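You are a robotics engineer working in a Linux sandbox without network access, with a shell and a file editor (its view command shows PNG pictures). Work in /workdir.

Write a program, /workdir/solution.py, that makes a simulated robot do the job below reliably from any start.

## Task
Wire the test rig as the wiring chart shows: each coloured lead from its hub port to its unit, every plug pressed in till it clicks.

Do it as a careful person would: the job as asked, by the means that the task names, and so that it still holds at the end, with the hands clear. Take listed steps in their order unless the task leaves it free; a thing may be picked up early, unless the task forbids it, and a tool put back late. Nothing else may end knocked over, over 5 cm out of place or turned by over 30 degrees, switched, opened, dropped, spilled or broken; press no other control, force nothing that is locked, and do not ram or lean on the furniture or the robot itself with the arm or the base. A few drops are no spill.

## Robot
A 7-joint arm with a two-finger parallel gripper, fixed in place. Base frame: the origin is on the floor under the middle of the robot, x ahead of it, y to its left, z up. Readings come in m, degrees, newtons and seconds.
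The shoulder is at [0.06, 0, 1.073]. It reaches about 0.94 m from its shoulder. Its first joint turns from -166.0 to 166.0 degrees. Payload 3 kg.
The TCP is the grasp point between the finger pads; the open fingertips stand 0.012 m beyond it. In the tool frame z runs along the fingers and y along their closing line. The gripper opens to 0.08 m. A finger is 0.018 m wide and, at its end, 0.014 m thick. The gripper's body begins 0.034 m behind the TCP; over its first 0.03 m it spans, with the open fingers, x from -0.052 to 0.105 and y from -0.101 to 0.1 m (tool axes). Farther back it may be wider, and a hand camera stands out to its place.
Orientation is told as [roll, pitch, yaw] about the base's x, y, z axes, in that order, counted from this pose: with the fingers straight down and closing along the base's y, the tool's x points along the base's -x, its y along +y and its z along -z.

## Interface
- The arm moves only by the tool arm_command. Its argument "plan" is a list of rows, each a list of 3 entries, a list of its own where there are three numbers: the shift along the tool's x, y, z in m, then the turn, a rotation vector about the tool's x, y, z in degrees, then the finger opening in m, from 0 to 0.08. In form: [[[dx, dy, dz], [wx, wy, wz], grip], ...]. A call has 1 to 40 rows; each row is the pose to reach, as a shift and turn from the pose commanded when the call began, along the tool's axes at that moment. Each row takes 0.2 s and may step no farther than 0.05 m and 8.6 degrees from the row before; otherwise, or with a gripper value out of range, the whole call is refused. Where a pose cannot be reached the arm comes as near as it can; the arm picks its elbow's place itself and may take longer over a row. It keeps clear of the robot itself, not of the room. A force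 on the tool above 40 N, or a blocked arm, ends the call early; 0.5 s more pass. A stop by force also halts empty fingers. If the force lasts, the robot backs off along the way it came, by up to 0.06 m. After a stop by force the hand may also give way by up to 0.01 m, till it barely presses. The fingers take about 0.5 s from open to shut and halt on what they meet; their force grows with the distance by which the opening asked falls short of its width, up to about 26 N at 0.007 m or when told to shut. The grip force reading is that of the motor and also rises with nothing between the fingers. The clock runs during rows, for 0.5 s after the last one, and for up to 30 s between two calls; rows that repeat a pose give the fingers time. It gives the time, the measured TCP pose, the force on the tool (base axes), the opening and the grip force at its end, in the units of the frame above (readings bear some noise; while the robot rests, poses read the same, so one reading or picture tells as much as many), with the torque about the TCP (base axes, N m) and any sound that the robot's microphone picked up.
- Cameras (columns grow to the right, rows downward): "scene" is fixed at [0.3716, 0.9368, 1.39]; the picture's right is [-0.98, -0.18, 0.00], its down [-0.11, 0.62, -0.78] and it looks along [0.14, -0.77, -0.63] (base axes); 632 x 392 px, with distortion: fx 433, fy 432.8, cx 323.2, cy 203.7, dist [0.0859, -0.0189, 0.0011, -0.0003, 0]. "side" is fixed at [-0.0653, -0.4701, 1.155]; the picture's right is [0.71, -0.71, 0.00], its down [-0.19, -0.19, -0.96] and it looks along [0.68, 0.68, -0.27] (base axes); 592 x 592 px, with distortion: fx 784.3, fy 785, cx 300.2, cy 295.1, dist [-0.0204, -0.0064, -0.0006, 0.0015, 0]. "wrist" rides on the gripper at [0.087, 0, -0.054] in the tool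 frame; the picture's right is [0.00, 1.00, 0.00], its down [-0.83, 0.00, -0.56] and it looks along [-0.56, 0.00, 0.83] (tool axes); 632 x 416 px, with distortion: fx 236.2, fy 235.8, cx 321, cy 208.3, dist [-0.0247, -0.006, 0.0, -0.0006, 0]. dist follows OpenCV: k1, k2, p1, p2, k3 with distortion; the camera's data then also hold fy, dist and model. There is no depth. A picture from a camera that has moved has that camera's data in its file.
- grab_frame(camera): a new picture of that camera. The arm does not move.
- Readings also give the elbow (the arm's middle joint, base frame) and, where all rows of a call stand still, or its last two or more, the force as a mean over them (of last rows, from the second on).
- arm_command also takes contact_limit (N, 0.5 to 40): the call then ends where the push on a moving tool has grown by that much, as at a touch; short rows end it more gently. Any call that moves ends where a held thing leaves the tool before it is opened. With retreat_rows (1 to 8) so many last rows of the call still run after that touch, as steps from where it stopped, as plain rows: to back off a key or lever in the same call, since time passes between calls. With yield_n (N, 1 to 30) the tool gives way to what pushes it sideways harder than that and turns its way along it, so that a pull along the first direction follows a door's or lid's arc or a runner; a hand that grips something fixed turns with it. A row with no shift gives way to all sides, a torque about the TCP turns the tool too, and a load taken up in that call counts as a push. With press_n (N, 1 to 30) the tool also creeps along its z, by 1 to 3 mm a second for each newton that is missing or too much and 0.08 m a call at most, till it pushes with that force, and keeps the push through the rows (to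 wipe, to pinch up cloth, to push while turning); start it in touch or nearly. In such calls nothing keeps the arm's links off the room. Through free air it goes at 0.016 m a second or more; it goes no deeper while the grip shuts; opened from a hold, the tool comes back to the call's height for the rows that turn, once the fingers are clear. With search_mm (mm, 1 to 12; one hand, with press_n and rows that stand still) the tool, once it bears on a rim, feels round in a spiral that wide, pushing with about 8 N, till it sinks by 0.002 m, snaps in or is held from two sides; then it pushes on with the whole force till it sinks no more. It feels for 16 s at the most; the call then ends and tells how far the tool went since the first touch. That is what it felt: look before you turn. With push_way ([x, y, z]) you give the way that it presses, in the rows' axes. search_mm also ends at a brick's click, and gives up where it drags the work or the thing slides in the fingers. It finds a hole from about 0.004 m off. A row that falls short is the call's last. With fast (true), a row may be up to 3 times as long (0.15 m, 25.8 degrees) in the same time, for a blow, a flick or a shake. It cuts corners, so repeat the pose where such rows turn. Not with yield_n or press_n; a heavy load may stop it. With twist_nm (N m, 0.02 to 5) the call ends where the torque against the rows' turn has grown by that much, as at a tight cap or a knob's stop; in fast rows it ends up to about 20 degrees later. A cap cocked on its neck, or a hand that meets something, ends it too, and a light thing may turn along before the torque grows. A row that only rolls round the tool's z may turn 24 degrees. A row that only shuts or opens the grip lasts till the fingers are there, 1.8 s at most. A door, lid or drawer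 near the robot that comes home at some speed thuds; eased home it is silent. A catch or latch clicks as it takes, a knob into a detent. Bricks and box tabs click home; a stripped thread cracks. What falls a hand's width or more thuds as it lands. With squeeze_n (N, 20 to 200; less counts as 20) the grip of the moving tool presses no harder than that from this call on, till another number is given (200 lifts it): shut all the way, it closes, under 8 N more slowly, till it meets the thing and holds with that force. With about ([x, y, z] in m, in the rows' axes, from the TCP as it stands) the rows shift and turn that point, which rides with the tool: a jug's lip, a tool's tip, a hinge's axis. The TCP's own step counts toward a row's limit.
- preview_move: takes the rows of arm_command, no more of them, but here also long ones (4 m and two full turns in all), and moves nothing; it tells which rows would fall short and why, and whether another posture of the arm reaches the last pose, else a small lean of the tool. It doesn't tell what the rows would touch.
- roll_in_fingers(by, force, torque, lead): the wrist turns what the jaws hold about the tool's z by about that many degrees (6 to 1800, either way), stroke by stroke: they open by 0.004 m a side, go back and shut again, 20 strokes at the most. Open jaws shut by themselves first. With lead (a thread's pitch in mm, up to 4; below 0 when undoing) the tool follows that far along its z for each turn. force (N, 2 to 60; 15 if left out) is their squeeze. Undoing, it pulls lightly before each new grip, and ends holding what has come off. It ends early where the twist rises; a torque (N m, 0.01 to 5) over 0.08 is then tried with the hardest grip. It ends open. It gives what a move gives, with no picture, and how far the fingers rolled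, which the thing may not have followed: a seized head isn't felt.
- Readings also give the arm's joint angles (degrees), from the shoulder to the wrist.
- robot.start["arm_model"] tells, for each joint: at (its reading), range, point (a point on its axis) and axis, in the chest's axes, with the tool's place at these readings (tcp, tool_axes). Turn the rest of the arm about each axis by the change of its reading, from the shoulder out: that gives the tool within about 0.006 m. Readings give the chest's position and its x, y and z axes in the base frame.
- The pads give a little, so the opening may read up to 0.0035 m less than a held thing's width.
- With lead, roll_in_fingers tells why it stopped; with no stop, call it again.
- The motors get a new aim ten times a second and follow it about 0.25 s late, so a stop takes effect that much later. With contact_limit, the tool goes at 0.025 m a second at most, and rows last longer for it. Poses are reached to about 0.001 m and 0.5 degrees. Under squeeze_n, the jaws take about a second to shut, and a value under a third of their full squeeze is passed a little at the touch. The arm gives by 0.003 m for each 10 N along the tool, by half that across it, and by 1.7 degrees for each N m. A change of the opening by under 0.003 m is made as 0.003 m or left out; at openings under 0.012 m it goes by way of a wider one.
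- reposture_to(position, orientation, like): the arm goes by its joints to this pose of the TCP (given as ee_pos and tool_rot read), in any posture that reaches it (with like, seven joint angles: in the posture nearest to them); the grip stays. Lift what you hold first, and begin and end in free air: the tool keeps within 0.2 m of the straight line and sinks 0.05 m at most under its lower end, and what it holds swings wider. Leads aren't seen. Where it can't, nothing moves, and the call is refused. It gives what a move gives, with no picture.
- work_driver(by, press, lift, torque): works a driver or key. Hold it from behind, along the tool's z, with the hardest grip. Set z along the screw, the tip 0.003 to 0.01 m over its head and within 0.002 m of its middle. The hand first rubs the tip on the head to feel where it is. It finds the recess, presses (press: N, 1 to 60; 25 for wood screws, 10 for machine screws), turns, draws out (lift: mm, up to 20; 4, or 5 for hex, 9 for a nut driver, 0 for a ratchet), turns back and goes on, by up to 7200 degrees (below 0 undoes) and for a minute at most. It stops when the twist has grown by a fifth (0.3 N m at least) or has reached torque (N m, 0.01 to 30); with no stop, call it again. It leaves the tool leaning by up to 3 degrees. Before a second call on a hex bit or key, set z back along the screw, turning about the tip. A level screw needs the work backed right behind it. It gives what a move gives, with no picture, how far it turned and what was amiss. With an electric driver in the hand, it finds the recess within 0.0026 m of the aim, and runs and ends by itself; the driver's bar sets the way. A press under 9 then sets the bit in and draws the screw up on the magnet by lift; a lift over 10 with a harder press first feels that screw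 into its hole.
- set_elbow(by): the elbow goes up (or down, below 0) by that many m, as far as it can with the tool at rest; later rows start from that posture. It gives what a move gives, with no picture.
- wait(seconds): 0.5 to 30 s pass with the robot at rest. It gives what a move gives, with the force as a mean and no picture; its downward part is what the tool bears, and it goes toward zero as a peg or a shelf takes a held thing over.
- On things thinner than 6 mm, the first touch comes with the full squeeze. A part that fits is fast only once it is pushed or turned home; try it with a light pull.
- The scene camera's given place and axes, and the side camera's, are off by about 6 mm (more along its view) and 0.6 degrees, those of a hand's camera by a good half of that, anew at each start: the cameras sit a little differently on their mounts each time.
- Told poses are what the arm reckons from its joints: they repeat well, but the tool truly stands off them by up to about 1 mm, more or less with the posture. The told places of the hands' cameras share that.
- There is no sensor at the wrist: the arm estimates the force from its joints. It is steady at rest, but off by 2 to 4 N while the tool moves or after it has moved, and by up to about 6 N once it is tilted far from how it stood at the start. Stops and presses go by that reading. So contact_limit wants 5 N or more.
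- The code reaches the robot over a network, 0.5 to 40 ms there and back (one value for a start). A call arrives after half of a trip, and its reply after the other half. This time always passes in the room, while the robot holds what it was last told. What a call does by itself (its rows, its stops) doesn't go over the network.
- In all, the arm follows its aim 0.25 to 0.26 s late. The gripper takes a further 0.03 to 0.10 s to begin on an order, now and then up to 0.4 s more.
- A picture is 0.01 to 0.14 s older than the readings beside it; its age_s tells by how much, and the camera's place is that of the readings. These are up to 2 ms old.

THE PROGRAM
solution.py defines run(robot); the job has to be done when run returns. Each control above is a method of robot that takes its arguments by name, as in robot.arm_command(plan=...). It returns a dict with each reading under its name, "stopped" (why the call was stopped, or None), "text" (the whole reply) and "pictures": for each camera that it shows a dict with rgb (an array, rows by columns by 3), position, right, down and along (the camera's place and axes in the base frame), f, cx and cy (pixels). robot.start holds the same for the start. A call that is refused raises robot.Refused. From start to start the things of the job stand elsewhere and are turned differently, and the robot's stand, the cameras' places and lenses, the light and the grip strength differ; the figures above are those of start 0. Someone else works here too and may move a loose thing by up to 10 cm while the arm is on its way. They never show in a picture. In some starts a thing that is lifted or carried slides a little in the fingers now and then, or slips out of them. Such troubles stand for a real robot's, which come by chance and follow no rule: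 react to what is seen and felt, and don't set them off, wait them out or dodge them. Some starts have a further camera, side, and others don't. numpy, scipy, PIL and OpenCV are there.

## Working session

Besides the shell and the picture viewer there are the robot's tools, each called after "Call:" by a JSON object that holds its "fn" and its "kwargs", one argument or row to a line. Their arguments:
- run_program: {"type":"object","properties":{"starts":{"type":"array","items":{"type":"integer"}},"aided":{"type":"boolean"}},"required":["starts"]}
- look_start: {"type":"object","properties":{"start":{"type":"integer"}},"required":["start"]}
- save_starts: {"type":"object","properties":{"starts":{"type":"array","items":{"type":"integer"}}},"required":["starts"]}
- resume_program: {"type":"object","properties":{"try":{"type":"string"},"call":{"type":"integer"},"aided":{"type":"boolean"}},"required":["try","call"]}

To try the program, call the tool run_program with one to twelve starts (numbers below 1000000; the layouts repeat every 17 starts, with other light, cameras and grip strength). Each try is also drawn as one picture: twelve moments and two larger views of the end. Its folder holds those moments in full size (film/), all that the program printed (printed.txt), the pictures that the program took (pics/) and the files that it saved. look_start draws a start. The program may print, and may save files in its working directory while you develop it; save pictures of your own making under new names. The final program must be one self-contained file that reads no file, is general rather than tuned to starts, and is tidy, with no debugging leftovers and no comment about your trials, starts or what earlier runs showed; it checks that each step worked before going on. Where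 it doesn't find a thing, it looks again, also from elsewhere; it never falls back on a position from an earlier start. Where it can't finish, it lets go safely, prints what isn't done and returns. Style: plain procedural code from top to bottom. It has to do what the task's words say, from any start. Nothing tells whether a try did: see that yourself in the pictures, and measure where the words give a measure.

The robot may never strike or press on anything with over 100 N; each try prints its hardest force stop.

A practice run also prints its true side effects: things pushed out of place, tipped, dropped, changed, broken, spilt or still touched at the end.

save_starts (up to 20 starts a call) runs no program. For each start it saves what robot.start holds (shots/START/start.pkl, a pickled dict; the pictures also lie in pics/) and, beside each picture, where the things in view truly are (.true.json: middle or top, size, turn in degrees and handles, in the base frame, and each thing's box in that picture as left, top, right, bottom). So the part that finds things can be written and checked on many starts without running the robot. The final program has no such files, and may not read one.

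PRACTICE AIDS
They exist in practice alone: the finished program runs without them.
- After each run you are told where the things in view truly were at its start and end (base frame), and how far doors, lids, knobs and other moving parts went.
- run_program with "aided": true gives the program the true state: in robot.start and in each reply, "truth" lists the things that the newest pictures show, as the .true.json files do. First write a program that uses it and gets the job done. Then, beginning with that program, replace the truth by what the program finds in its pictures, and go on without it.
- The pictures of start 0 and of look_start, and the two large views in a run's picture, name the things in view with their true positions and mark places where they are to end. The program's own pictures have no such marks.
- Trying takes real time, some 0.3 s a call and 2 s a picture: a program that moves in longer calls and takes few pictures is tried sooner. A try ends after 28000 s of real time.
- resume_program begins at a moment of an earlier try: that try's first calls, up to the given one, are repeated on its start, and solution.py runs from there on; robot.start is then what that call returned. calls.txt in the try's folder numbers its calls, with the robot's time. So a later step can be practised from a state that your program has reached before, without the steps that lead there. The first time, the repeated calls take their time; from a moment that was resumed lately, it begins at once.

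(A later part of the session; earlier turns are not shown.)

```bash
cd /workdir; python3 dev/sm.py 013_start{7,8,13,15} | cut -c1-170; python3 dev/sm.py 013_start1 | cut -c1-200 | head -16
```

```text
# 013_start7
  14 blue7_14   look0.72 r0.0 c1.4 side1 a44 |0/28 w4 f-0.1 in(-1,0) R <snap15>
  90 blue4_90   nograsp look0.89 r0.46 c1.9 side1 a44 |0/28 w4 f-0.5 in(0,0) <snap15>
 128 green5_128 look0.85 r0.0 c1.3 side1 a44 |0/28 w2 f-0.5 in(0,0) <snap13> R
 187 green2_187 look0.86 r0.83 c2.5 side0 a45 |-90/28 w5 f-0.2 in(0,0) <snap19> R
 229 red6_229   look0.50 r0.0 c1.3 side1 a44 |0/28 w6 f0.6 in(0,1) R <snap14> R
 300 red0_300   look0.86 r0.25 c0.2 side1 a49 |0/28 w4 f0.7 in(0,0) <snap19> R
 339 yellow8_339 look0.86 NF@362 r0.0 c1.3 side1 a44 |0/28 w2 f-0.0 in(0,0) <snap16>
 398 yellow1_398 look0.83 r-0.0 c1.1 side0 a50 |-90/28 w4 f0.4 in(0,0) <snap22> R
 441 white9_441 look0.96 r0.0 c1.4 side1 a45 |30/28 w1 f-0.4 in(0,-1) <snap18> R
 511 white3_511 look0.89 r0.27 c0.9 side1 a44 |0/28 w1 f-0.2 in(0,0) <snap17> !doubts {7: 0.7, 9: 0.9} end 555.6
# 013_start8
  14 blue7_14   look0.58 r0.0 c1.3 side1 a45 |0/28 w1 f-0.7 in(0,0) <snap16>
  70 blue4_70   look0.74 r-0.31 c2.9 sideNone a55 NF@89
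  91 blue4_91   look0.76 r-0.19 c0.6 side1 a44 |0/28 w5 f0.3 in(0,0) <snap20> R
 131 green5_131 TRK! look0.76 r0.0 c1.2 side1 a45 |0/28 w0 f-0.1 in(0,0) <snap14> R
 190 green2_190 look0.60 r0.53 c4.3 side1 a45 |0/28 w8 f-1.8 in(1,0) R <snap20> R
 249 red6_249   look0.53 r0.0 c1.2 side1 a45 |0/28 w1 f1.0 in(0,-1) <snap15> R
 317 red0_317   nograsp look0.82 r0.81 c0.1 side1 a44 |0/28 w2 f1.5 in(0,0) <snap12>
 352 yellow8_352 look0.78 r0.0 c1.2 side1 a45 |0/28 w3 f0.3 in(0,0) <snap18> R
 411 yellow1_411 look0.72 r0.5 c5.0 sideNone a59 NF@431
 433 yellow1_433 look0.76 r0.87 c2.8 side1 a54 |0/28 w1 f-0.5 in(0,0) <snap15>
 469 white9_469 look0.92 r0.0 c1.2 side1 a45 |30/28 w0 f-0.0 in(0,0) <snap14>
 526 white3_526 look0.78 r0.35 c-0.0 side1 a44 |0/28 w3 f0.8 in(0,0) <snap18> !doubts {9: 1.2} end 568.3
# 013_start13
  15 blue7_15   look0.68 r-0.0 c1.4 side1 a44 |0/28 w3 f-0.6 in(0,0) <snap15> R
  77 blue4_77   look0.80 r-0.09 c0.3 side1 a44 |0/28 NF@99 w14 NF@109
 111 blue4_111  look0.83 r0.16 c0.4 sideNone a44 NF@131
 134 blue4_134  look0.87 r0.03 c0.0 side1 a45 |0/28 w17 f1.2
 230 blue4_230  look0.84 r0.16 c0.4 sideNone a44
 252 blue4_252  look0.86 r0.04 c0.1 side1 a44 |0/28 w7 f-0.7 in(0,0) <snap21> R
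 291 green5_291 look0.74 r-0.0 c1.3 side1 a44 |0/28 w1 f-0.5 in(0,0) <snap14>
 347 green2_347 look0.82 r0.86 c2.0 side0 a45 |-90/28 w1 f0.0 in(0,0) <snap14>
 385 red6_385   look0.55 NF@406 r0.0 c1.3 side1 a44 |0/28 w1 f0.3 in(0,0) <snap12>
 441 red0_441   look0.84 r0.35 c0.2 side1 a44 |0/28 NF@464 w1 NF@474
 477 red0_477   look0.83 r0.17 c0.0 side1 a40 |0/28 w2 f1.2 in(0,0) <snap14>
 514 yellow8_514 look0.76 r-0.0 c1.3 side1 a44 |0/28 w2 f0.1 in(0,0) <snap15>
 572 yellow1_572 look0.75 r0.78 c2.2 side0 a45 |90/28 w18 f-0.1 NF@672
 675 yellow1_675 look0.79 r0.52 c2.7 side0 a45 |-90/28 w7 f-1.0 in(0,0) <snap24> R
 719 white9_719 look0.95 r0.0 c1.4 side1 a44 NF@752 NF@759
 762 white9_762 look0.84 NF@773 NF@774 !blocked
 776 white9_776 look0.85 NF@787 r-0.16 c1.2 side1 a50 NF@797 NF@804
 806 white9_806 look0.93 r-0.06 c0.5 side1 a54 NF@825
 834 white9_834 look0.80 r0.59 c-0.1 side1 a45 NF@855 NF@860
 863 white9_863 <thud@866> look0.89 r0.0 c4.0 side1 a74 |30/28 t46 w7 f-0.1 in(0,0) <snap21> R
 935 white3_935 nograsp
 939 white3_939 look0.87 nograsp NF@954 !doubts {7: 0.9, 5: 0.8, 9: 0.7}
 963 white3_963 nograsp
 968 white3_968 look0.88 nograsp
 982 white9_982 !anew
 987 white9_987 !anew
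 992 white9_992 !anew
 996 white9_996 !anew
1001 white9_1001 !anew
1005 white9_1005 !anew !doubts {7: 0.8, 5: 0.8}
1014 white3_1014 nograsp
1020 white3_1020 nograsp
1028 white9_1028 !anew
1035 white9_1035 !anew
1039 white9_1039 !anew
1044 white9_1044 !anew
1048 white9_1048 !anew
1053 white9_1053 !anew !doubts {7: 0.9, 5: 0.8, 9: 0.7} end 1065.3
# 013_start15
  15 blue7_15   look0.81 NF@35 r-0.0 c1.2 side1 a44 |0/28 w3 f-0.1 in(0,0) <snap15>
  71 blue4_71   look0.75 r0.23 c1.8 sideNone a50
  92 blue4_92   look0.78 r-0.02 c-0.0 side1 a45 |0/28 w14 f0.5
 186 blue4_186  look0.75 r0.2 c1.0 side1 a45 |0/28 w2 f0.0 in(0,0) <snap10>
 221 green5_221 TRK! look0.82 r0.0 c1.1 side1 a45 |0/28 w1 f0.6 in(0,0) <snap14>
 277 green2_277 look0.80 r0.53 c4.3 side1 a44 |0/28 w12 f-0.1 in(0,-1) R R <snap25> R
 333 red6_333   look0.55 r-0.0 c1.1 side1 a45 |0/28 w0 f0.5 in(0,0) <snap14>
 388 red0_388   look0.57 NF@399 r0.02 c0.2 side1 a45 |0/28 w1 f0.8 in(0,0) <snap13>
 426 yellow8_426 look0.90 r0.0 c1.1 side1 a45 |0/28 w2 f-0.0 in(0,0) <snap12>
 482 yellow1_482 look0.67 r0.69 c4.4 side0 a55 |90/20 w4 f0.2 in(0,0) <snap16> R
 526 white9_526 look0.95 r-0.0 c1.1 side1 a45 |30/28 w1 f-0.4 in(0,0) <snap13>
 584 white3_584 look0.82 r0.83 c0.1 side1 a44 |0/28 w1 f-0.4 in(0,0) <snap15> !doubts {9: 1.7} end 627.5
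# 013_start1
  13 blue7_13   look0.62 r0.0 c1.3 side1 a44 |0/28 w4 f-0.1 in(0,0) <snap12>
  70 blue4_70   look0.72 r0.27 c2.3 sideNone a49 NF@89
  91 blue4_91   look0.82 r0.17 c0.5 side1 a44 |0/28 w2 f-0.3 in(0,0) <snap5>
 126 green5_126 look0.65 r0.97 c3.8 side1 a45 |0/28 w20 f0.9 in(2,0) R R R R R R NF@257
 260 green5_260 nograsp look0.80 r-0.01 c-0.1 side1 a44 |0/28 w19 f-1.9 in(0,0) R R R R R R NF@327
 330 green5_330 look0.87 r0.67 c2.1 side1 a44 |0/28 w1 f-0.5 in(0,0) <snap10>
 373 green2_373 look0.80 r0.86 c2.2 side0 a44 |-90/20 w0 f-0.6 in(0,0) <snap8>
 413 red6_413   look0.52 r0.0 c1.2 side1 a44 |0/28 w2 f0.1 in(0,0) <snap13>
 470 red0_470   look0.69 NF@483 r0.83 c0.5 side1 a45 |0/28 w12 f2.3 NF@565
 568 red0_568   look0.46
 577 red0_577   look0.33 r-0.05 c5.5 side1 a90 |0/28 t43 w4 f1.8 in(0,0) <snap10>
 624 yellow8_624 TRK! look0.86 r0.0 c1.2 side1 a44 |0/28 w16 f0.3 in(1,0) R R R R R R TRK! NF@725 NF@726
 729 yellow8_729 TRK! look0.65 r-0.19 c2.1 side0 a60 |None/None <thud, thud@764>
 766 yellow8_766
 802 yellow8_802
```

View /workdir/runs/013_start1/film.png

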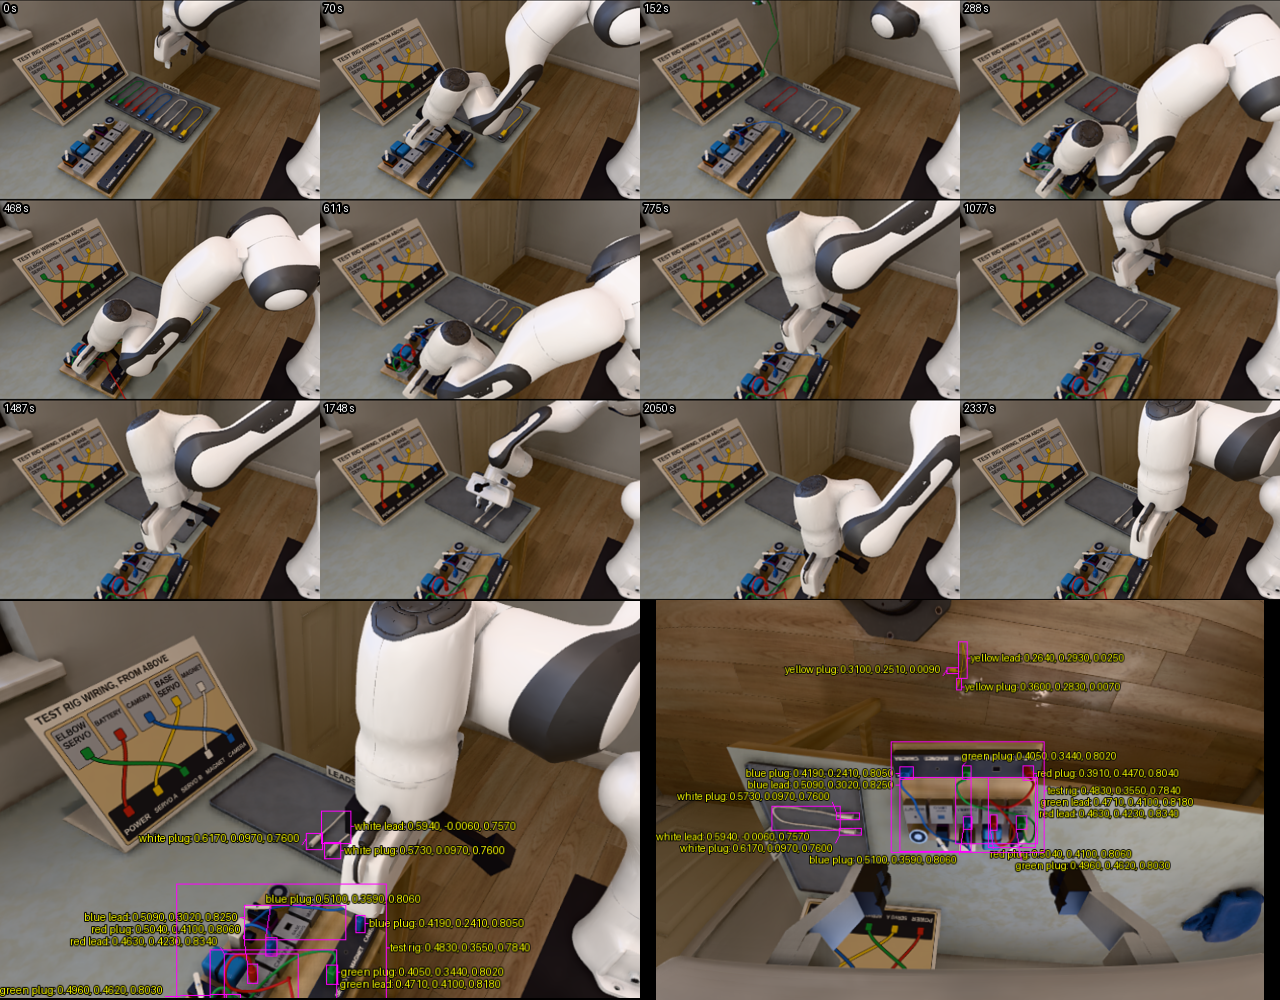

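```bash
cd /workdir && python3 dev/sm.py 013_start1 && wc -l src/*.py && cat src/10_base.py src/20_arm.py
```

```text
# 013_start1
  13 blue7_13   look0.62 r0.0 c1.3 side1 a44 |0/28 w4 f-0.1 in(0,0) <snap12>
  70 blue4_70   look0.72 r0.27 c2.3 sideNone a49 NF@89
  91 blue4_91   look0.82 r0.17 c0.5 side1 a44 |0/28 w2 f-0.3 in(0,0) <snap5>
 126 green5_126 look0.65 r0.97 c3.8 side1 a45 |0/28 w20 f0.9 in(2,0) R R R R R R NF@257
 260 green5_260 nograsp look0.80 r-0.01 c-0.1 side1 a44 |0/28 w19 f-1.9 in(0,0) R R R R R R NF@327
 330 green5_330 look0.87 r0.67 c2.1 side1 a44 |0/28 w1 f-0.5 in(0,0) <snap10>
 373 green2_373 look0.80 r0.86 c2.2 side0 a44 |-90/20 w0 f-0.6 in(0,0) <snap8>
 413 red6_413   look0.52 r0.0 c1.2 side1 a44 |0/28 w2 f0.1 in(0,0) <snap13>
 470 red0_470   look0.69 NF@483 r0.83 c0.5 side1 a45 |0/28 w12 f2.3 NF@565
 568 red0_568   look0.46
 577 red0_577   look0.33 r-0.05 c5.5 side1 a90 |0/28 t43 w4 f1.8 in(0,0) <snap10>
 624 yellow8_624 TRK! look0.86 r0.0 c1.2 side1 a44 |0/28 w16 f0.3 in(1,0) R R R R R R TRK! NF@725 NF@726
 729 yellow8_729 TRK! look0.65 r-0.19 c2.1 side0 a60 |None/None <thud, thud@764>
 766 yellow8_766
 802 yellow8_802
 843 yellow8_843
 880 yellow8_880
 920 yellow8_920
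 959 yellow8_959
 999 white9_999 look0.97 !blocked
1025 white9_1025 look0.95 !blocked
1048 white9_1048 look0.90 !blocked
1072 white9_1072 look0.97 !blocked
1097 white9_1097 look0.97 !blocked
1121 white9_1121 look0.96 !blocked
1146 white9_1146 look0.98 !blocked
1170 white9_1170 look0.97 !blocked !doubts {}
1200 yellow8_1200
1239 yellow8_1239
1294 yellow8_1294
1341 yellow8_1341
1386 yellow8_1386
1430 yellow8_1430
1472 yellow8_1472
1515 yellow8_1515
1562 white9_1562 look0.97 !blocked
1590 white9_1590 look0.95 !blocked
1613 white9_1613 look0.98 !blocked
1636 white9_1636 look0.90 !blocked
1659 white9_1659 look0.96 !blocked
1683 white9_1683 look0.96 !blocked
1706 white9_1706 look0.94 !blocked
1730 white9_1730 look0.95 !blocked !doubts {}
1759 yellow8_1759
1806 yellow8_1806
1849 yellow8_1849
1895 yellow8_1895
1941 yellow8_1941
1987 yellow8_1987
2041 yellow8_2041
2085 yellow8_2085
2131 white9_2131 look0.96 !blocked
2159 white9_2159 look0.96 !blocked
2183 white9_2183 look0.95 !blocked
2206 white9_2206 look0.97 !blocked
2230 white9_2230 look0.94 !blocked
2255 white9_2255 look0.95 !blocked
2279 white9_2279 look0.98 !blocked
2303 white9_2303 look0.97 !blocked !doubts {} end 2336.7
  159 src/10_base.py
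  136 src/20_arm.py
  267 src/30_rig.py
  160 src/40_plugs.py
   43 src/50_chart.py
  200 src/60_grasp.py
  190 src/70_insert.py
  104 src/90_run.py
 1259 total
"""Wires the test rig as its chart shows."""
import cv2
import numpy as np
from scipy.optimize import least_squares
from scipy.spatial.transform import Rotation

DOWN = np.diag([-1.0, 1.0, -1.0])
UP = np.array([0.0, 0.0, 1.0])
SHOULDER = np.array([0.06, 0.0, 1.073])
EYE = np.array([0.087, 0.0, -0.054])
PAD_MIDDLE = np.array([0.0, 0.0, 0.003])
PAD_FACE, PAD_BACK, PAD_TIP = 0.009, 0.0096, 0.0105

# The rig's frame: origin in the middle of the sockets' plane, x from the hub to the units, y to the left.
COLUMNS = 0.052 * np.array([2, 1, 0, -1, -2])
HUB_X, UNIT_X = -0.079, 0.027
HUB_FRONT, HUB_BACK, HUB_END = -0.105, -0.061, 0.130
UNIT_FRONT, UNIT_BACK, UNIT_HALF = -0.001, 0.044, 0.023
BOARD_X, BOARD_Y, BOARD_Z, BENCH_Z = 0.115, 0.134, -0.028, -0.044
SOCKETS = np.array([[x, y, 0.0] for x in (HUB_X, UNIT_X) for y in COLUMNS])
USUAL_BENCH = 0.75

# The chart's frame: at the sockets' height under the middle of its hub row, x into its face, which leans back.
CHART_PADS = np.array([[x, 1.5 * y, z] for x, z in ((0.0, 0.0174), (0.0667, 0.1324)) for y in COLUMNS])
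CHART_FOOT, CHART_HALF, CHART_TOP, CHART_SLOPE = -0.035, 0.21, 0.225, 1.73

# A plug's frame: origin in the middle of its body, z along the nose, y across its wide side.
# hue is (log red/green, log green/blue); size and nose are extents along the plug's axes.
HALF_BODY, RELIEF = 0.013, 0.010
FULL_LEAN, WIPE_RANGE = 28, 62
PLUGS = {"blue": dict(hue=(-0.85, -0.5), size=(0.010, 0.017), nose=(0.0045, 0.012, 0.009), round=False),
         "green": dict(hue=(-1.05, 0.6), size=(0.013, 0.015), nose=(0.008, 0.0115, 0.013), round=False),
         "red": dict(hue=(1.15, 0.1), size=(0.012, 0.012), nose=(0.0055, 0.0055, 0.010), round=True),
         "yellow": dict(hue=(0.18, 1.35), size=(0.013, 0.015), nose=(0.008, 0.0115, 0.013), round=False),
         "white": dict(hue=(0.04, 0.06), size=(0.011, 0.011), nose=(0.0035, 0.0035, 0.014), round=True)}


# ---------------------------------------------------------------- geometry

def about_z(degrees):
    c, s = np.cos(np.radians(degrees)), np.sin(np.radians(degrees))
    return np.array([[c, -s, 0], [s, c, 0], [0, 0, 1]])


def about_y(degrees):
    c, s = np.cos(np.radians(degrees)), np.sin(np.radians(degrees))
    return np.array([[c, 0, s], [0, 1, 0], [-s, 0, c]])


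def turn(vector):
    return cv2.Rodrigues(np.asarray(vector, float))[0]


def unit(vector):
    return vector / (np.linalg.norm(vector, axis=-1, keepdims=True) + 1e-12)


def tool_axes(heading, lean=0.0):
    """Fingers down and tipped towards the heading by lean; the hand camera trails behind."""
    return about_z(heading) @ about_y(-lean) @ DOWN


def bearing(point):
    return np.degrees(np.arctan2(point[1] - SHOULDER[1], point[0] - SHOULDER[0]))


def from_rig(rig, points):
    return np.asarray(points, float) @ about_z(rig[3]).T + rig[:3]


def to_rig(rig, points):
    return (np.asarray(points, float) - rig[:3]) @ about_z(rig[3])


def camera_pose(picture, mount=None):
    """Place and axes of a camera, with the correction for how it sits on its mount."""
    mount = picture.get("mount", np.zeros(6)) if mount is None else mount
    axes = np.array([picture["right"], picture["down"], picture["along"]]).T
    return picture["position"] + axes @ mount[:3], axes @ turn(mount[3:])


def to_pixels(picture, seen):
    depth = np.maximum(seen[..., 2], 1e-3)
    x, y = np.clip(seen[..., 0] / depth, -1.7, 1.7), np.clip(seen[..., 1] / depth, -1.2, 1.2)
    k1, k2, p1, p2, k3 = picture.get("dist", np.zeros(5))
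    r = x * x + y * y
    scale = 1 + r * (k1 + r * (k2 + r * k3))
    u = x * scale + 2 * p1 * x * y + p2 * (r + 2 * x * x)
    v = y * scale + p1 * (r + 2 * y * y) + 2 * p2 * x * y
    return np.stack([picture["cx"] + picture["f"] * u, picture["cy"] + picture.get("fy", picture["f"]) * v], -1)


def project(picture, points, mount=None):
    place, axes = camera_pose(picture, mount)
    return to_pixels(picture, (np.asarray(points) - place) @ axes)


def rays(picture, pixels):
    matrix = np.array([[picture["f"], 0, picture["cx"]], [0, picture.get("fy", picture["f"]), picture["cy"]], [0, 0, 1]])
    flat = cv2.undistortPoints(np.asarray(pixels, float).reshape(-1, 1, 2), matrix,
                               np.asarray(picture.get("dist", np.zeros(5)), float)).reshape(-1, 2)
    place, axes = camera_pose(picture)
    return place, unit(np.c_[flat, np.ones(len(flat))] @ axes.T)


def on_level(picture, pixels, height):
    place, ways = rays(picture, pixels)
    return place + ways * ((height - place[2]) / np.minimum(ways[:, 2:], -1e-3))


def sample(image, pixels, how=cv2.INTER_LINEAR):
    return cv2.remap(image, np.asarray(pixels, np.float32), None, how)


def level_grid(frame, xs, ys, z=0.0):
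    """Points of a level grid in a rig-like frame; rows run along its x and columns along its y."""
    x, y = np.meshgrid(xs, ys, indexing="ij")
    return from_rig(frame, np.stack([x, y, np.full_like(x, z)], -1))


def log_colours(picture, dark=8):
    return np.log(cv2.GaussianBlur(picture["rgb"].astype(np.float32), (0, 0), 0.7) + dark)


def box_corners(low, high):
    return np.array([[x, y, z] for x in (low[0], high[0]) for y in (low[1], high[1]) for z in (low[2], high[2])])


def finger_parts(opening):
    """Corners of the convex pieces of both fingers, in the tool frame."""
    inner = opening / 2
    tip = box_corners((-0.009, inner, -0.0065), (0.009, inner + 0.0145, 0.012))
    shank = np.r_[box_corners((-0.009, inner + 0.008, -0.006), (0.009, inner + 0.016, -0.006)),
                  box_corners((-0.0105, inner + 0.014, -0.045), (0.0105, inner + 0.028, -0.026))]
    return [part * [1, side, 1] for side in (1, -1) for part in (tip, shank)]


def clear_of_hand(picture, margin=1):
    """1 where the picture shows the room and 0 where it shows the gripper."""
    mask = np.ones(picture["rgb"].shape[:2], np.uint8)
    if "tool" in picture:
        place, axes = picture["tool"]
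        for part in finger_parts(picture["opening"]):
            outline = cv2.convexHull(np.round(project(picture, part @ axes.T + place) * 16).astype(np.int32))
            cv2.fillConvexPoly(mask, outline, 0, shift=4)
        mask[int(0.91 * len(mask)):] = 0
        mask = cv2.erode(mask, np.ones((2 * margin + 1,) * 2, np.uint8))
    return mask.astype(np.float32)


def fine_peak(scores):
    """Index of the greatest score, to a fraction of a step, and that score."""
    top = np.unravel_index(scores.argmax(), scores.shape)
    fine = np.array(top, float)
    for axis, index in enumerate(top):
        if 0 < index < scores.shape[axis] - 1:
            low, mid, high = (scores[top[:axis] + (index + k,) + top[axis + 1:]] for k in (-1, 0, 1))
            fine[axis] += 0.5 * (low - high) / min(low - 2 * mid + high, -1e-9)
    return fine, scores[top]


# ---------------------------------------------------------------- moving the arm

def measured_pose(reading):
    return np.array(reading["ee_pos"]), Rotation.from_euler("xyz", reading["tool_rot"], degrees=True).as_matrix() @ DOWN


def stretch(place, axes):
    """Distance from the shoulder to the wrist that a tool pose needs; the straight arm makes 0.719 m."""
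    offset = SHOULDER - (place - 0.207 * axes[:, 2])
    along = offset @ axes[:, 2]
    return np.hypot(along, np.linalg.norm(offset - along * axes[:, 2]) - 0.088)


def wrist_state(place, axes):
    """The last joint's angle at a pose with the elbow up, and the elbow's distance from the tool's axis, where the wrist flips."""
    joint = place - 0.207 * axes[:, 2]
    wrist = joint - 0.088 * about_z(bearing(joint))[:, 0]
    for _ in range(4):
        span, along = min(np.linalg.norm(wrist - SHOULDER), 0.719), unit(wrist - SHOULDER)
        bend = np.arccos(min((span ** 2 + 0.3928 ** 2 - 0.3266 ** 2) / (2 * span * 0.3928), 1)) + 0.2116
        elbow = wrist + 0.384 * (unit(UP - along * along[2]) * np.sin(bend) - along * np.cos(bend))
        offset = (elbow - joint) @ axes * [1, 1, 0]
        wrist = joint + 0.088 * axes @ unit(offset)
    return (np.degrees(np.arctan2(-offset[1], offset[0])) + 210) % 360 - 210, np.linalg.norm(offset)


def note_reading(job, reading, aim=None):
    """Keeps the newest reading, its sounds, whether the arm followed, and the pose from which the next rows count."""
    pose = measured_pose(reading)
    followed = (aim is not None and not reading["stopped"] and np.linalg.norm(aim[0] - pose[0]) < 0.025
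                and angle_between(aim[1], pose[1]) < 3)
    job.update(reading=reading, pose=pose, followed=followed, aim=aim if followed else pose)
    job["sounds"] |= {sound for sound in ("snap", "pop") if sound in str(reading.get("heard", ""))}
    DBG('   .', reading['time_s'], to_rig(job['rig'], pose[0]), reading['tool_rot'], 'F', np.round(np.array(reading.get('mean force', reading['contact_force'])) @ about_z(job['rig'][3]), 1), 'w', reading['gripper_width'], reading['grasp_force'], 'q', [int(a) for a in reading['joint angles']], reading.get('heard', ''))
    DBG('NOT FOLLOWED', reading['stopped'], [l for l in reading['text'].split('\n') if l.split(':')[0] not in reading]) if aim is not None and not followed else 0
    return reading


def send(job, poses, grip=None, **options):
    """Runs poses of the base frame as the rows of one call."""
    job["grip"] = job["grip"] if grip is None else float(np.clip(grip, 0, 0.08))
    place, axes = job["aim"]
    plan = [[((p - place) @ axes).tolist(), Rotation.from_matrix(axes.T @ a).as_rotvec(degrees=True).tolist(), job["grip"]]
            for p, a in poses]
    return note_reading(job, job["robot"].arm_command(plan=plan, **options), poses[-1])


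def move_through(job, waypoints, grip=None, speed=0.15, spin=40.0, **options):
    """Goes through (place, axes) waypoints with a soft start and end. Tells whether it got there unstopped."""
    poses = [job["aim"]]
    for place, axes in waypoints:
        poses.append((np.array(place, float), poses[-1][1] if axes is None else axes))
    turns = [Rotation.from_matrix(a[1].T @ b[1]).as_rotvec() for a, b in zip(poses, poses[1:])]
    spans = [max(np.linalg.norm(b[0] - a[0]) / speed, np.degrees(np.linalg.norm(w)) / spin, 1e-4)
             for a, b, w in zip(poses, poses[1:], turns)]
    ends = np.cumsum(spans)
    count = int(np.ceil(ends[-1] / 0.2))
    rows = []
    for moment in ends[-1] * (1 - np.cos(np.pi * np.arange(1, count + 1) / count)) / 2:
        k = min(int(np.searchsorted(ends, moment)), len(spans) - 1)
        share = 1 - (ends[k] - moment) / spans[k]
        rows.append((poses[k][0] + share * (poses[k + 1][0] - poses[k][0]), poses[k][1] @ turn(share * turns[k])))
    while rows:
        start = job["aim"]
        batch = rows[:40]
        far = [k for k, row in enumerate(batch) if angle_between(start[1], row[1]) > 160]
        batch = batch[:far[0]] if far else batch
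        rows = rows[len(batch):]
        long_rows = any(np.linalg.norm(a[0] - b[0]) > 0.048 or angle_between(a[1], b[1]) > 8.0
                        for a, b in zip([start] + batch, batch))
        send(job, batch, grip, **(dict(options, fast=True) if long_rows else options))
        if not job["followed"]:
            return False
    return True


def move(job, place, axes=None, **options):
    return move_through(job, [(place, axes)], **options)


def wrist_heading(place, axes, last_joint):
    """The tool's heading, counted within the turn that goes with that angle of the last joint."""
    lowest = bearing(place) - last_joint - 180
    return lowest + (np.degrees(np.arctan2(-axes[0, 1], axes[1, 1])) - lowest) % 360


def route(job, place, axes, height):
    """Waypoints that rise to a height, cross over and come down at a pose. The wrist turns upright, the way that it can."""
    start, end = (np.r_[point[:2], max(point[2], height)] for point in (job["aim"][0], place))
    headings = wrist_heading(*job["aim"], job["reading"]["joint angles"][6]), wrist_heading(place, axes, wrist_state(place, axes)[0])
    between = [(start + share * (end - start), tool_axes(headings[0] + share * (headings[1] - headings[0])))
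               for share in (0.2, 0.5, 0.8) if abs(headings[1] - headings[0]) > 20]
    return [(start, None)] + between + [(end, axes), (place, axes)]


def travel(job, place, axes, grip=None):
    """Takes the empty hand to a pose, by way of a fresh posture if the arm gets stuck at its joints' limits."""
    if move_through(job, route(job, place, axes, job["rig"][2] + 0.16), grip, speed=0.22, spin=50):
        return True
    move(job, job["aim"][0] - 0.12 * job["aim"][1][:, 2])
    way = bearing(job["aim"][0])
    rest = SHOULDER + about_z(way) @ [0.45, 0, 0.03]
    note_reading(job, job["robot"].reposture_to(position=rest.tolist(), orientation=[0, 0, way], like=[way, -5, 0, 120, 0, 60, 0]))
    return move_through(job, route(job, place, axes, job["rig"][2] + 0.16), grip, speed=0.22, spin=50)


def angle_between(axes, other):
    return np.degrees(np.arccos(np.clip((np.trace(axes.T @ other) - 1) / 2, -1, 1)))


def set_grip(job, opening):
    return send(job, [job["aim"]], opening)["gripper_width"]


def look(job, camera="wrist"):
    picture = dict(job["robot"].grab_frame(camera=camera)["pictures"][camera])
    if camera == "wrist":
        picture.update(mount=job["mount"], tool=job["pose"], opening=job["reading"]["gripper_width"])
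    KEEP(job, picture)
    return picture


def within_reach(place, axes):
    while stretch(place, axes) > 0.70:
        place = place - 0.01 * about_z(bearing(place))[:, 0]
    return place, axes


def view(job, target, heading, lean, height, back):
    """Takes a picture, with empty open fingers, from that high over the target and that far behind it."""
    axes = tool_axes(heading, lean)
    place = target + UP * height - about_z(heading)[:, 0] * back - axes @ EYE
    travel(job, *within_reach(place, axes), 0.08)
    return look(job)
```

```bash
cd /workdir && cat src/70_insert.py src/90_run.py
```

```text
# ---------------------------------------------------------------- plugging in

def holding(job, held):
    size = PLUGS[held["colour"]]["size"]
    return size[0] - 0.0021 < job["reading"]["gripper_width"] < np.hypot(*size) + 0.003


def held_tip(held):
    return held["pivot"] + about_y(held["angle"])[:, 2] * held["length"]


def upright_at(job, held, point, swing=0.0):
    """The tool pose that holds the plug upright with its tip at a point of the rig."""
    axes = tool_axes(job["rig"][3] + swing, held["angle"])
    return from_rig(job["rig"], point) - axes @ held_tip(held), axes


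def over_rig(job, x, y, z, lean):
    return from_rig(job["rig"], [x, y, z]), tool_axes(job["rig"][3], lean)


def free_column(job, socket):
    """The place along the hub, nearest to a socket, where no plug stands."""
    return COLUMNS[min(set(range(5)) - job["seated"], key=lambda port: abs(COLUMNS[port] - SOCKETS[socket, 1]))]


def bring_lead(job, column, landing):
    """Lifts a whole lead clear, and lays its free end down before the hub on the way to the rig."""
    place, axes = job["aim"]
    high = within_reach(np.r_[place[:2], job["rig"][2] + 0.41] - 0.04 * axes[:, 2] * [1, 1, 0], axes)
    return (move_through(job, [(place + 0.03 * UP, axes), high], speed=0.12)
            and move_through(job, route(job, *over_rig(job, -0.22, landing, 0.4, 15), 0))
            and move_through(job, [over_rig(job, -0.225, landing, 0.215, 15), over_rig(job, -0.15, (landing + column) / 2, 0.15, 12),
                                   over_rig(job, -0.08, column, 0.14, 5)], speed=0.11))


def bring_end(job, column):
    """Raises the free end of a lead before the hub, and takes it along to a column."""
    x, y, z = to_rig(job["rig"], job["aim"][0])
    height = 0.06 if x < HUB_FRONT - 0.02 else 0.09
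    return move_through(job, [(from_rig(job["rig"], [x, y, max(z + 0.02, height - 0.03)]), None),
                              over_rig(job, -0.14, (y + column) / 2, height, 10), over_rig(job, -0.115, column, 0.08, 10)], speed=0.08)


def tip_on_edge(job, held, column):
    """Turns a plug that lies across the fingers nose down, by lowering its tail on the hub's front edge in a light grip."""
    def beside_edge(z):
        place, axes = over_rig(job, HUB_FRONT - 0.0125, column, z, 0)
        return place - axes @ held["pivot"], axes

    move_through(job, [beside_edge(0.05), beside_edge(0.012)], speed=0.08)
    set_grip(job, job["reading"]["gripper_width"] - 0.0005)
    done = move(job, *beside_edge(-0.015), speed=0.012)
    set_grip(job, 0)
    TP(job, held['colour'], 'tipped')
    held["angle"] = 48.0
    return move(job, *beside_edge(0.08), speed=0.08) and done


def square_up(job, held, column, lean):
    """Draws the nose against the back of the hub in a light grip, till the plug is upright with its tip at a known place."""
    face = HUB_BACK + PLUGS[held["colour"]]["nose"][1 - held["side"]] / 2
    askew = np.radians(held["angle"] - FULL_LEAN)
    behind, deep = face + 0.013 + held["length"] * np.sin(askew), -0.009 - held["length"] * (1 - np.cos(askew))
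    held["angle"] = FULL_LEAN
    before = job["rig"]
    if not move(job, *upright_at(job, held, [behind, column, 0.02]), speed=0.08):
        return False
    track_rig(job, look(job))
    if np.linalg.norm(job["rig"][:2] - before[:2]) > 0.005:
        return False
    TP(job, held['colour'], 'carried')
    move(job, *upright_at(job, held, [behind, column, deep]), speed=0.03)
    set_grip(job, job["reading"]["gripper_width"] - 0.0005)
    held["angle"] = lean
    done = move(job, *upright_at(job, held, [face, column, -0.006]), speed=0.014, spin=8)
    set_grip(job, 0)
    TP(job, held['colour'], 'wiped')
    return move_through(job, [upright_at(job, held, [face + 0.002, column, z]) for z in (-0.005, 0.012)], speed=0.03) and done


def lean_on(job, place, axes, lead):
    """Aims the tool that far below where it is, over a place. The arm is a spring: about 2 N for each mm that it lags."""
    send(job, [(np.r_[place[:2], job["pose"][0][2] - lead], axes)] * 2)
    DBG('lean', lead, 'depth', 1000 * (place[2] - job['pose'][0][2]), np.round(np.array(job['reading']['contact_force']) @ about_z(job['rig'][3]), 1), np.round(np.array(job['reading']['wrist_torque']) @ about_z(job['rig'][3]), 2), job['sounds'])
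    return place[2] - job["pose"][0][2]


def feel_length(job, held, socket, swing):
    """Touches the flat beside a socket with the tip. Gives by how much the plug sticks out less than was thought."""
    place, axes = upright_at(job, held, SOCKETS[socket] + [-0.015, 0, 0], swing)
    move_through(job, route(job, place + 0.001 * UP, axes, place[2] + (0.04 if swing else 0.012)), speed=0.06)
    depth = place[2] - job["pose"][0][2]
    for _ in range(5):
        if not job["followed"]:
            return np.inf
        before, depth = depth, lean_on(job, place, axes, 0.003)
        if depth - before < 0.0009 or depth > 0.006:
            break
    DBG('felt', 1000 * depth)
    move(job, place + (0.004 - depth) * UP, axes, speed=0.04)
    return depth


def force_on_tool(job):
    return np.array(job["reading"].get("mean force", job["reading"]["contact_force"]))


def rock(job, held, degrees):
    """Rocks the plug to and fro about its nose under the present push, which frees it where it binds."""
    place, axes = job["aim"]
    nose = place + axes @ held_tip(held) + 0.003 * UP
    turns = [turn(axes[:, 1] * np.radians(degrees * share)) for share in (0.7, 1, 1, 0, -0.7, -1, -1, 0, 0)]
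    send(job, [(nose + tilt @ (place - nose), tilt @ axes) for tilt in turns])
    TP(job, held['colour'], 'rocked')


def press_home(job, held, place, axes, rest):
    """Presses an entered plug down ever harder, giving way sideways, until it clicks."""
    for lead, degrees in ((0.008, 0), (0.009, 0), (0.0095, 3), (0.0105, 5), (0.0115, 5), (0.013, 7), (0.0145, 7), (0.016, 7)):
        force = force_on_tool(job) - rest
        if "snap" in job["sounds"] or force[2] > 30 or not job["followed"]:
            break
        place = place + np.clip(0.00012 * force, -0.0005, 0.0005) * [1, 1, 0]
        lean_on(job, place, axes, lead)
        if degrees and job["followed"] and "snap" not in job["sounds"]:
            rock(job, held, degrees)
    lean_on(job, place, axes, 0)
    return "snap" in job["sounds"]


def push_in(job, held, socket, swing):
    """Feels for the socket round its expected place, and presses the plug home. Tells whether it clicked."""
    job["sounds"].discard("snap")
    for dx, dy in ((0, 0), (0, 1), (0, -1), (-1, 0), (1, 0), (-1, 1), (-1, -1), (1, 1), (1, -1), (0, 2), (0, -2), (-2, 0), (2, 0)):
        place, axes = upright_at(job, held, SOCKETS[socket] + 0.0016 * np.array([dx, dy, 0]), swing)
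        send(job, [(place + 0.003 * UP, axes)] * 2)
        if not (job["followed"] and holding(job, held)):
            break
        rest = force_on_tool(job)
        if any(lean_on(job, place, axes, lead) > 0.0024 for lead in (0.006, 0.005, 0.006)):
            DBG('ENTERED', dx, dy)
            return press_home(job, held, place, axes, rest)
        TP(job, held['colour'], 'missed')
        send(job, [(place + 0.003 * UP, axes)])
    return False


def choose_stance(job, held, socket):
    """The turn about the plug and the lean with which the hand has room at a socket, or None."""
    swings = (0, 70, -45, 90, 30, -25) if PLUGS[held["colour"]]["round"] else (0,) if held["side"] else (90, -90)
    seat = SOCKETS[socket] - UP * (PLUGS[held["colour"]]["nose"][2] - 0.004)
    for lean in (FULL_LEAN, 20, 12, 5):
        for swing in swings:
            place, axes = upright_at(job, dict(held, angle=lean), seat, swing)
            if room_for(job, place[None], axes[None], 0.025) is not None:
                return swing, lean
    return None


def insert(job, held, socket):
    """From over the hub: sets the held plug upright and presses it into its socket. Tells whether it clicked."""
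    column = free_column(job, socket)
    held["side"] = grip_side(job, held["colour"])
    if held["side"] is None or not track_rig(job, look(job)):
        return False
    stance = choose_stance(job, held, socket)
    DBG('stance', *(stance or (None, None)))
    if stance is None or held["angle"] > WIPE_RANGE and not tip_on_edge(job, held, column):
        return False
    if square_up(job, held, column, stance[1]) and holding(job, held):
        short = feel_length(job, held, socket, stance[0])
        held["length"] -= short
        if abs(short) < 0.0036 and push_in(job, held, socket, stance[0]):
            TP(job, held['colour'], 'pressed')
            return True
    move(job, job["aim"][0] + 0.03 * UP, speed=0.03)
    move_through(job, route(job, *over_rig(job, -0.1, column, 0.1, 10), 0), speed=0.08)
    track_rig(job, look(job))
    return False


def put_down(job, colour, y):
    """Lays the held plug on the bench before the hub."""
    move_through(job, [over_rig(job, -0.15, y, z, 0) for z in (0.08, 0.005)], speed=0.08)
    move(job, *over_rig(job, -0.15, y, BENCH_Z + 0.025, 0), contact_limit=6)
    let_go(job)
    job["left_at"][colour] = y


# ---------------------------------------------------------------- the job

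def lead_order(wiring):
    """An order that keeps the hub port before each unit empty till that unit is plugged, at least for the flat plugs."""
    left, order = list(wiring), []
    while left:
        order.append(min(left, key=lambda colour: sum(2 - PLUGS[other]["round"] for other in left
                                                      if other != colour and wiring[other][0] == 5 + wiring[colour][1])))
        left.remove(order[-1])
    return order


def check_seats(job):
    """Looks at the plugs that have clicked, and strikes off those that are no longer home."""
    pictures = view_sockets(job)
    doubts = {socket: standing_plug(job, pictures, colour, socket)["doubt"]
              for colour, sockets in job["wiring"].items() for socket in sockets if socket in job["seated"]}
    DBG('! doubts', {k: round(float(v), 1) for k, v in doubts.items() if v > 0.7})
    if "pop" in job["sounds"]:
        job["seated"] -= {socket for socket, doubt in doubts.items() if doubt >= min(max(doubts.values()), 1.5)}
    job["sounds"].discard("pop")


def choose_loose_plug(job, colour):
    """The loose plug that is best to grip: away from the tray's rim, and not one that the fingers failed to get."""
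    inward = np.mean(job["taken_from"] or [SHOULDER], 0)

    def cost(plug):
        failures = sum(np.linalg.norm(plug["place"] - place) < 0.015 for place in job["failed_at"])
        return plug["grasp"][0] + 50 * np.linalg.norm(plug["place"] - inward) + 2 * failures

    return min((plug for plug in find_loose_plugs(job, colour) if plug["grasp"]), key=cost, default=None)


def seated_plug(job, colour, socket):
    plug = standing_plug(job, view_sockets(job), colour, socket)
    plug["grasp"] = plan_grasp(job, colour, plug["place"], plug["axes"])
    return plug if plug["grasp"] else None


def wire(job, colour):
    """Plugs a lead into its unit and then into the hub. If a loose end can't be had, the other is drawn out to begin anew."""
    at_unit, at_hub = job["wiring"][colour]
    landing = SOCKETS[at_unit, 1] + 0.04 * np.sign(SOCKETS[at_hub, 1] - SOCKETS[at_unit, 1])
    misses = 0
    for attempt in range(8):
        if "pop" in job["sounds"]:
            check_seats(job)
        home = [socket for socket in (at_unit, at_hub) if socket in job["seated"]]
        if len(home) == 2:
            return
        anew = home == [at_hub] or home == [at_unit] and misses >= 2
        socket = at_hub if home and not anew else at_unit
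        DBG('=====', f'{colour}{socket}_{int(job["reading"]["time_s"])}')
        DBG('! anew') if anew else 0
        plug = seated_plug(job, colour, home[0]) if anew else choose_loose_plug(job, colour)
        held = plug and pick(job, colour, plug)
        if not (held and holding(job, held)):
            misses += 1
            job["failed_at"] += [plug["place"]] if plug else []
            if held:
                let_go(job)
            continue
        misses = 0
        if anew:
            move(job, job["aim"][0] + 0.025 * UP, speed=0.015)
            job["seated"] -= set(home)
            job["sounds"].discard("pop")
        if socket == at_unit:
            job["taken_from"] += [] if colour in job["left_at"] else [plug["place"]]
            job["left_at"][colour] = landing
            brought = bring_lead(job, free_column(job, socket), landing)
        else:
            brought = bring_end(job, free_column(job, socket))
        if brought and insert(job, held, socket):
            job["seated"].add(socket)
            SCENE(job)
            let_go(job)
            SCENE(job)
        elif holding(job, held):
            put_down(job, colour, SOCKETS[at_unit, 1] * 0.7 + 0.04 * (-1) ** attempt)
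        else:
            let_go(job)


def run(robot):
    job = dict(robot=robot, grip=0.08, sounds=set(), mount=np.zeros(6), rig=np.array([0, 0, USUAL_BENCH - BENCH_Z, 0]),
               seated=set(), taken_from=[], failed_at=[], left_at={})
    note_reading(job, robot.start)
    if not (find_rig(job) and find_chart(job)):
        print("Nothing is wired: the rig or its chart was not found.")
        return
    DBG(job['wiring'], job['rig'], job['chart'])
    for _ in range(3):
        if len(job["seated"]) < len(SOCKETS):
            for colour in lead_order(job["wiring"]):
                wire(job, colour)
            check_seats(job)
    view(job, job["rig"][:3], job["rig"][3], 0, 0.35, 0.25)
    for colour, sockets in job["wiring"].items():
        if not job["seated"].issuperset(sockets):
            print(f"The {colour} lead is not wired.")
```

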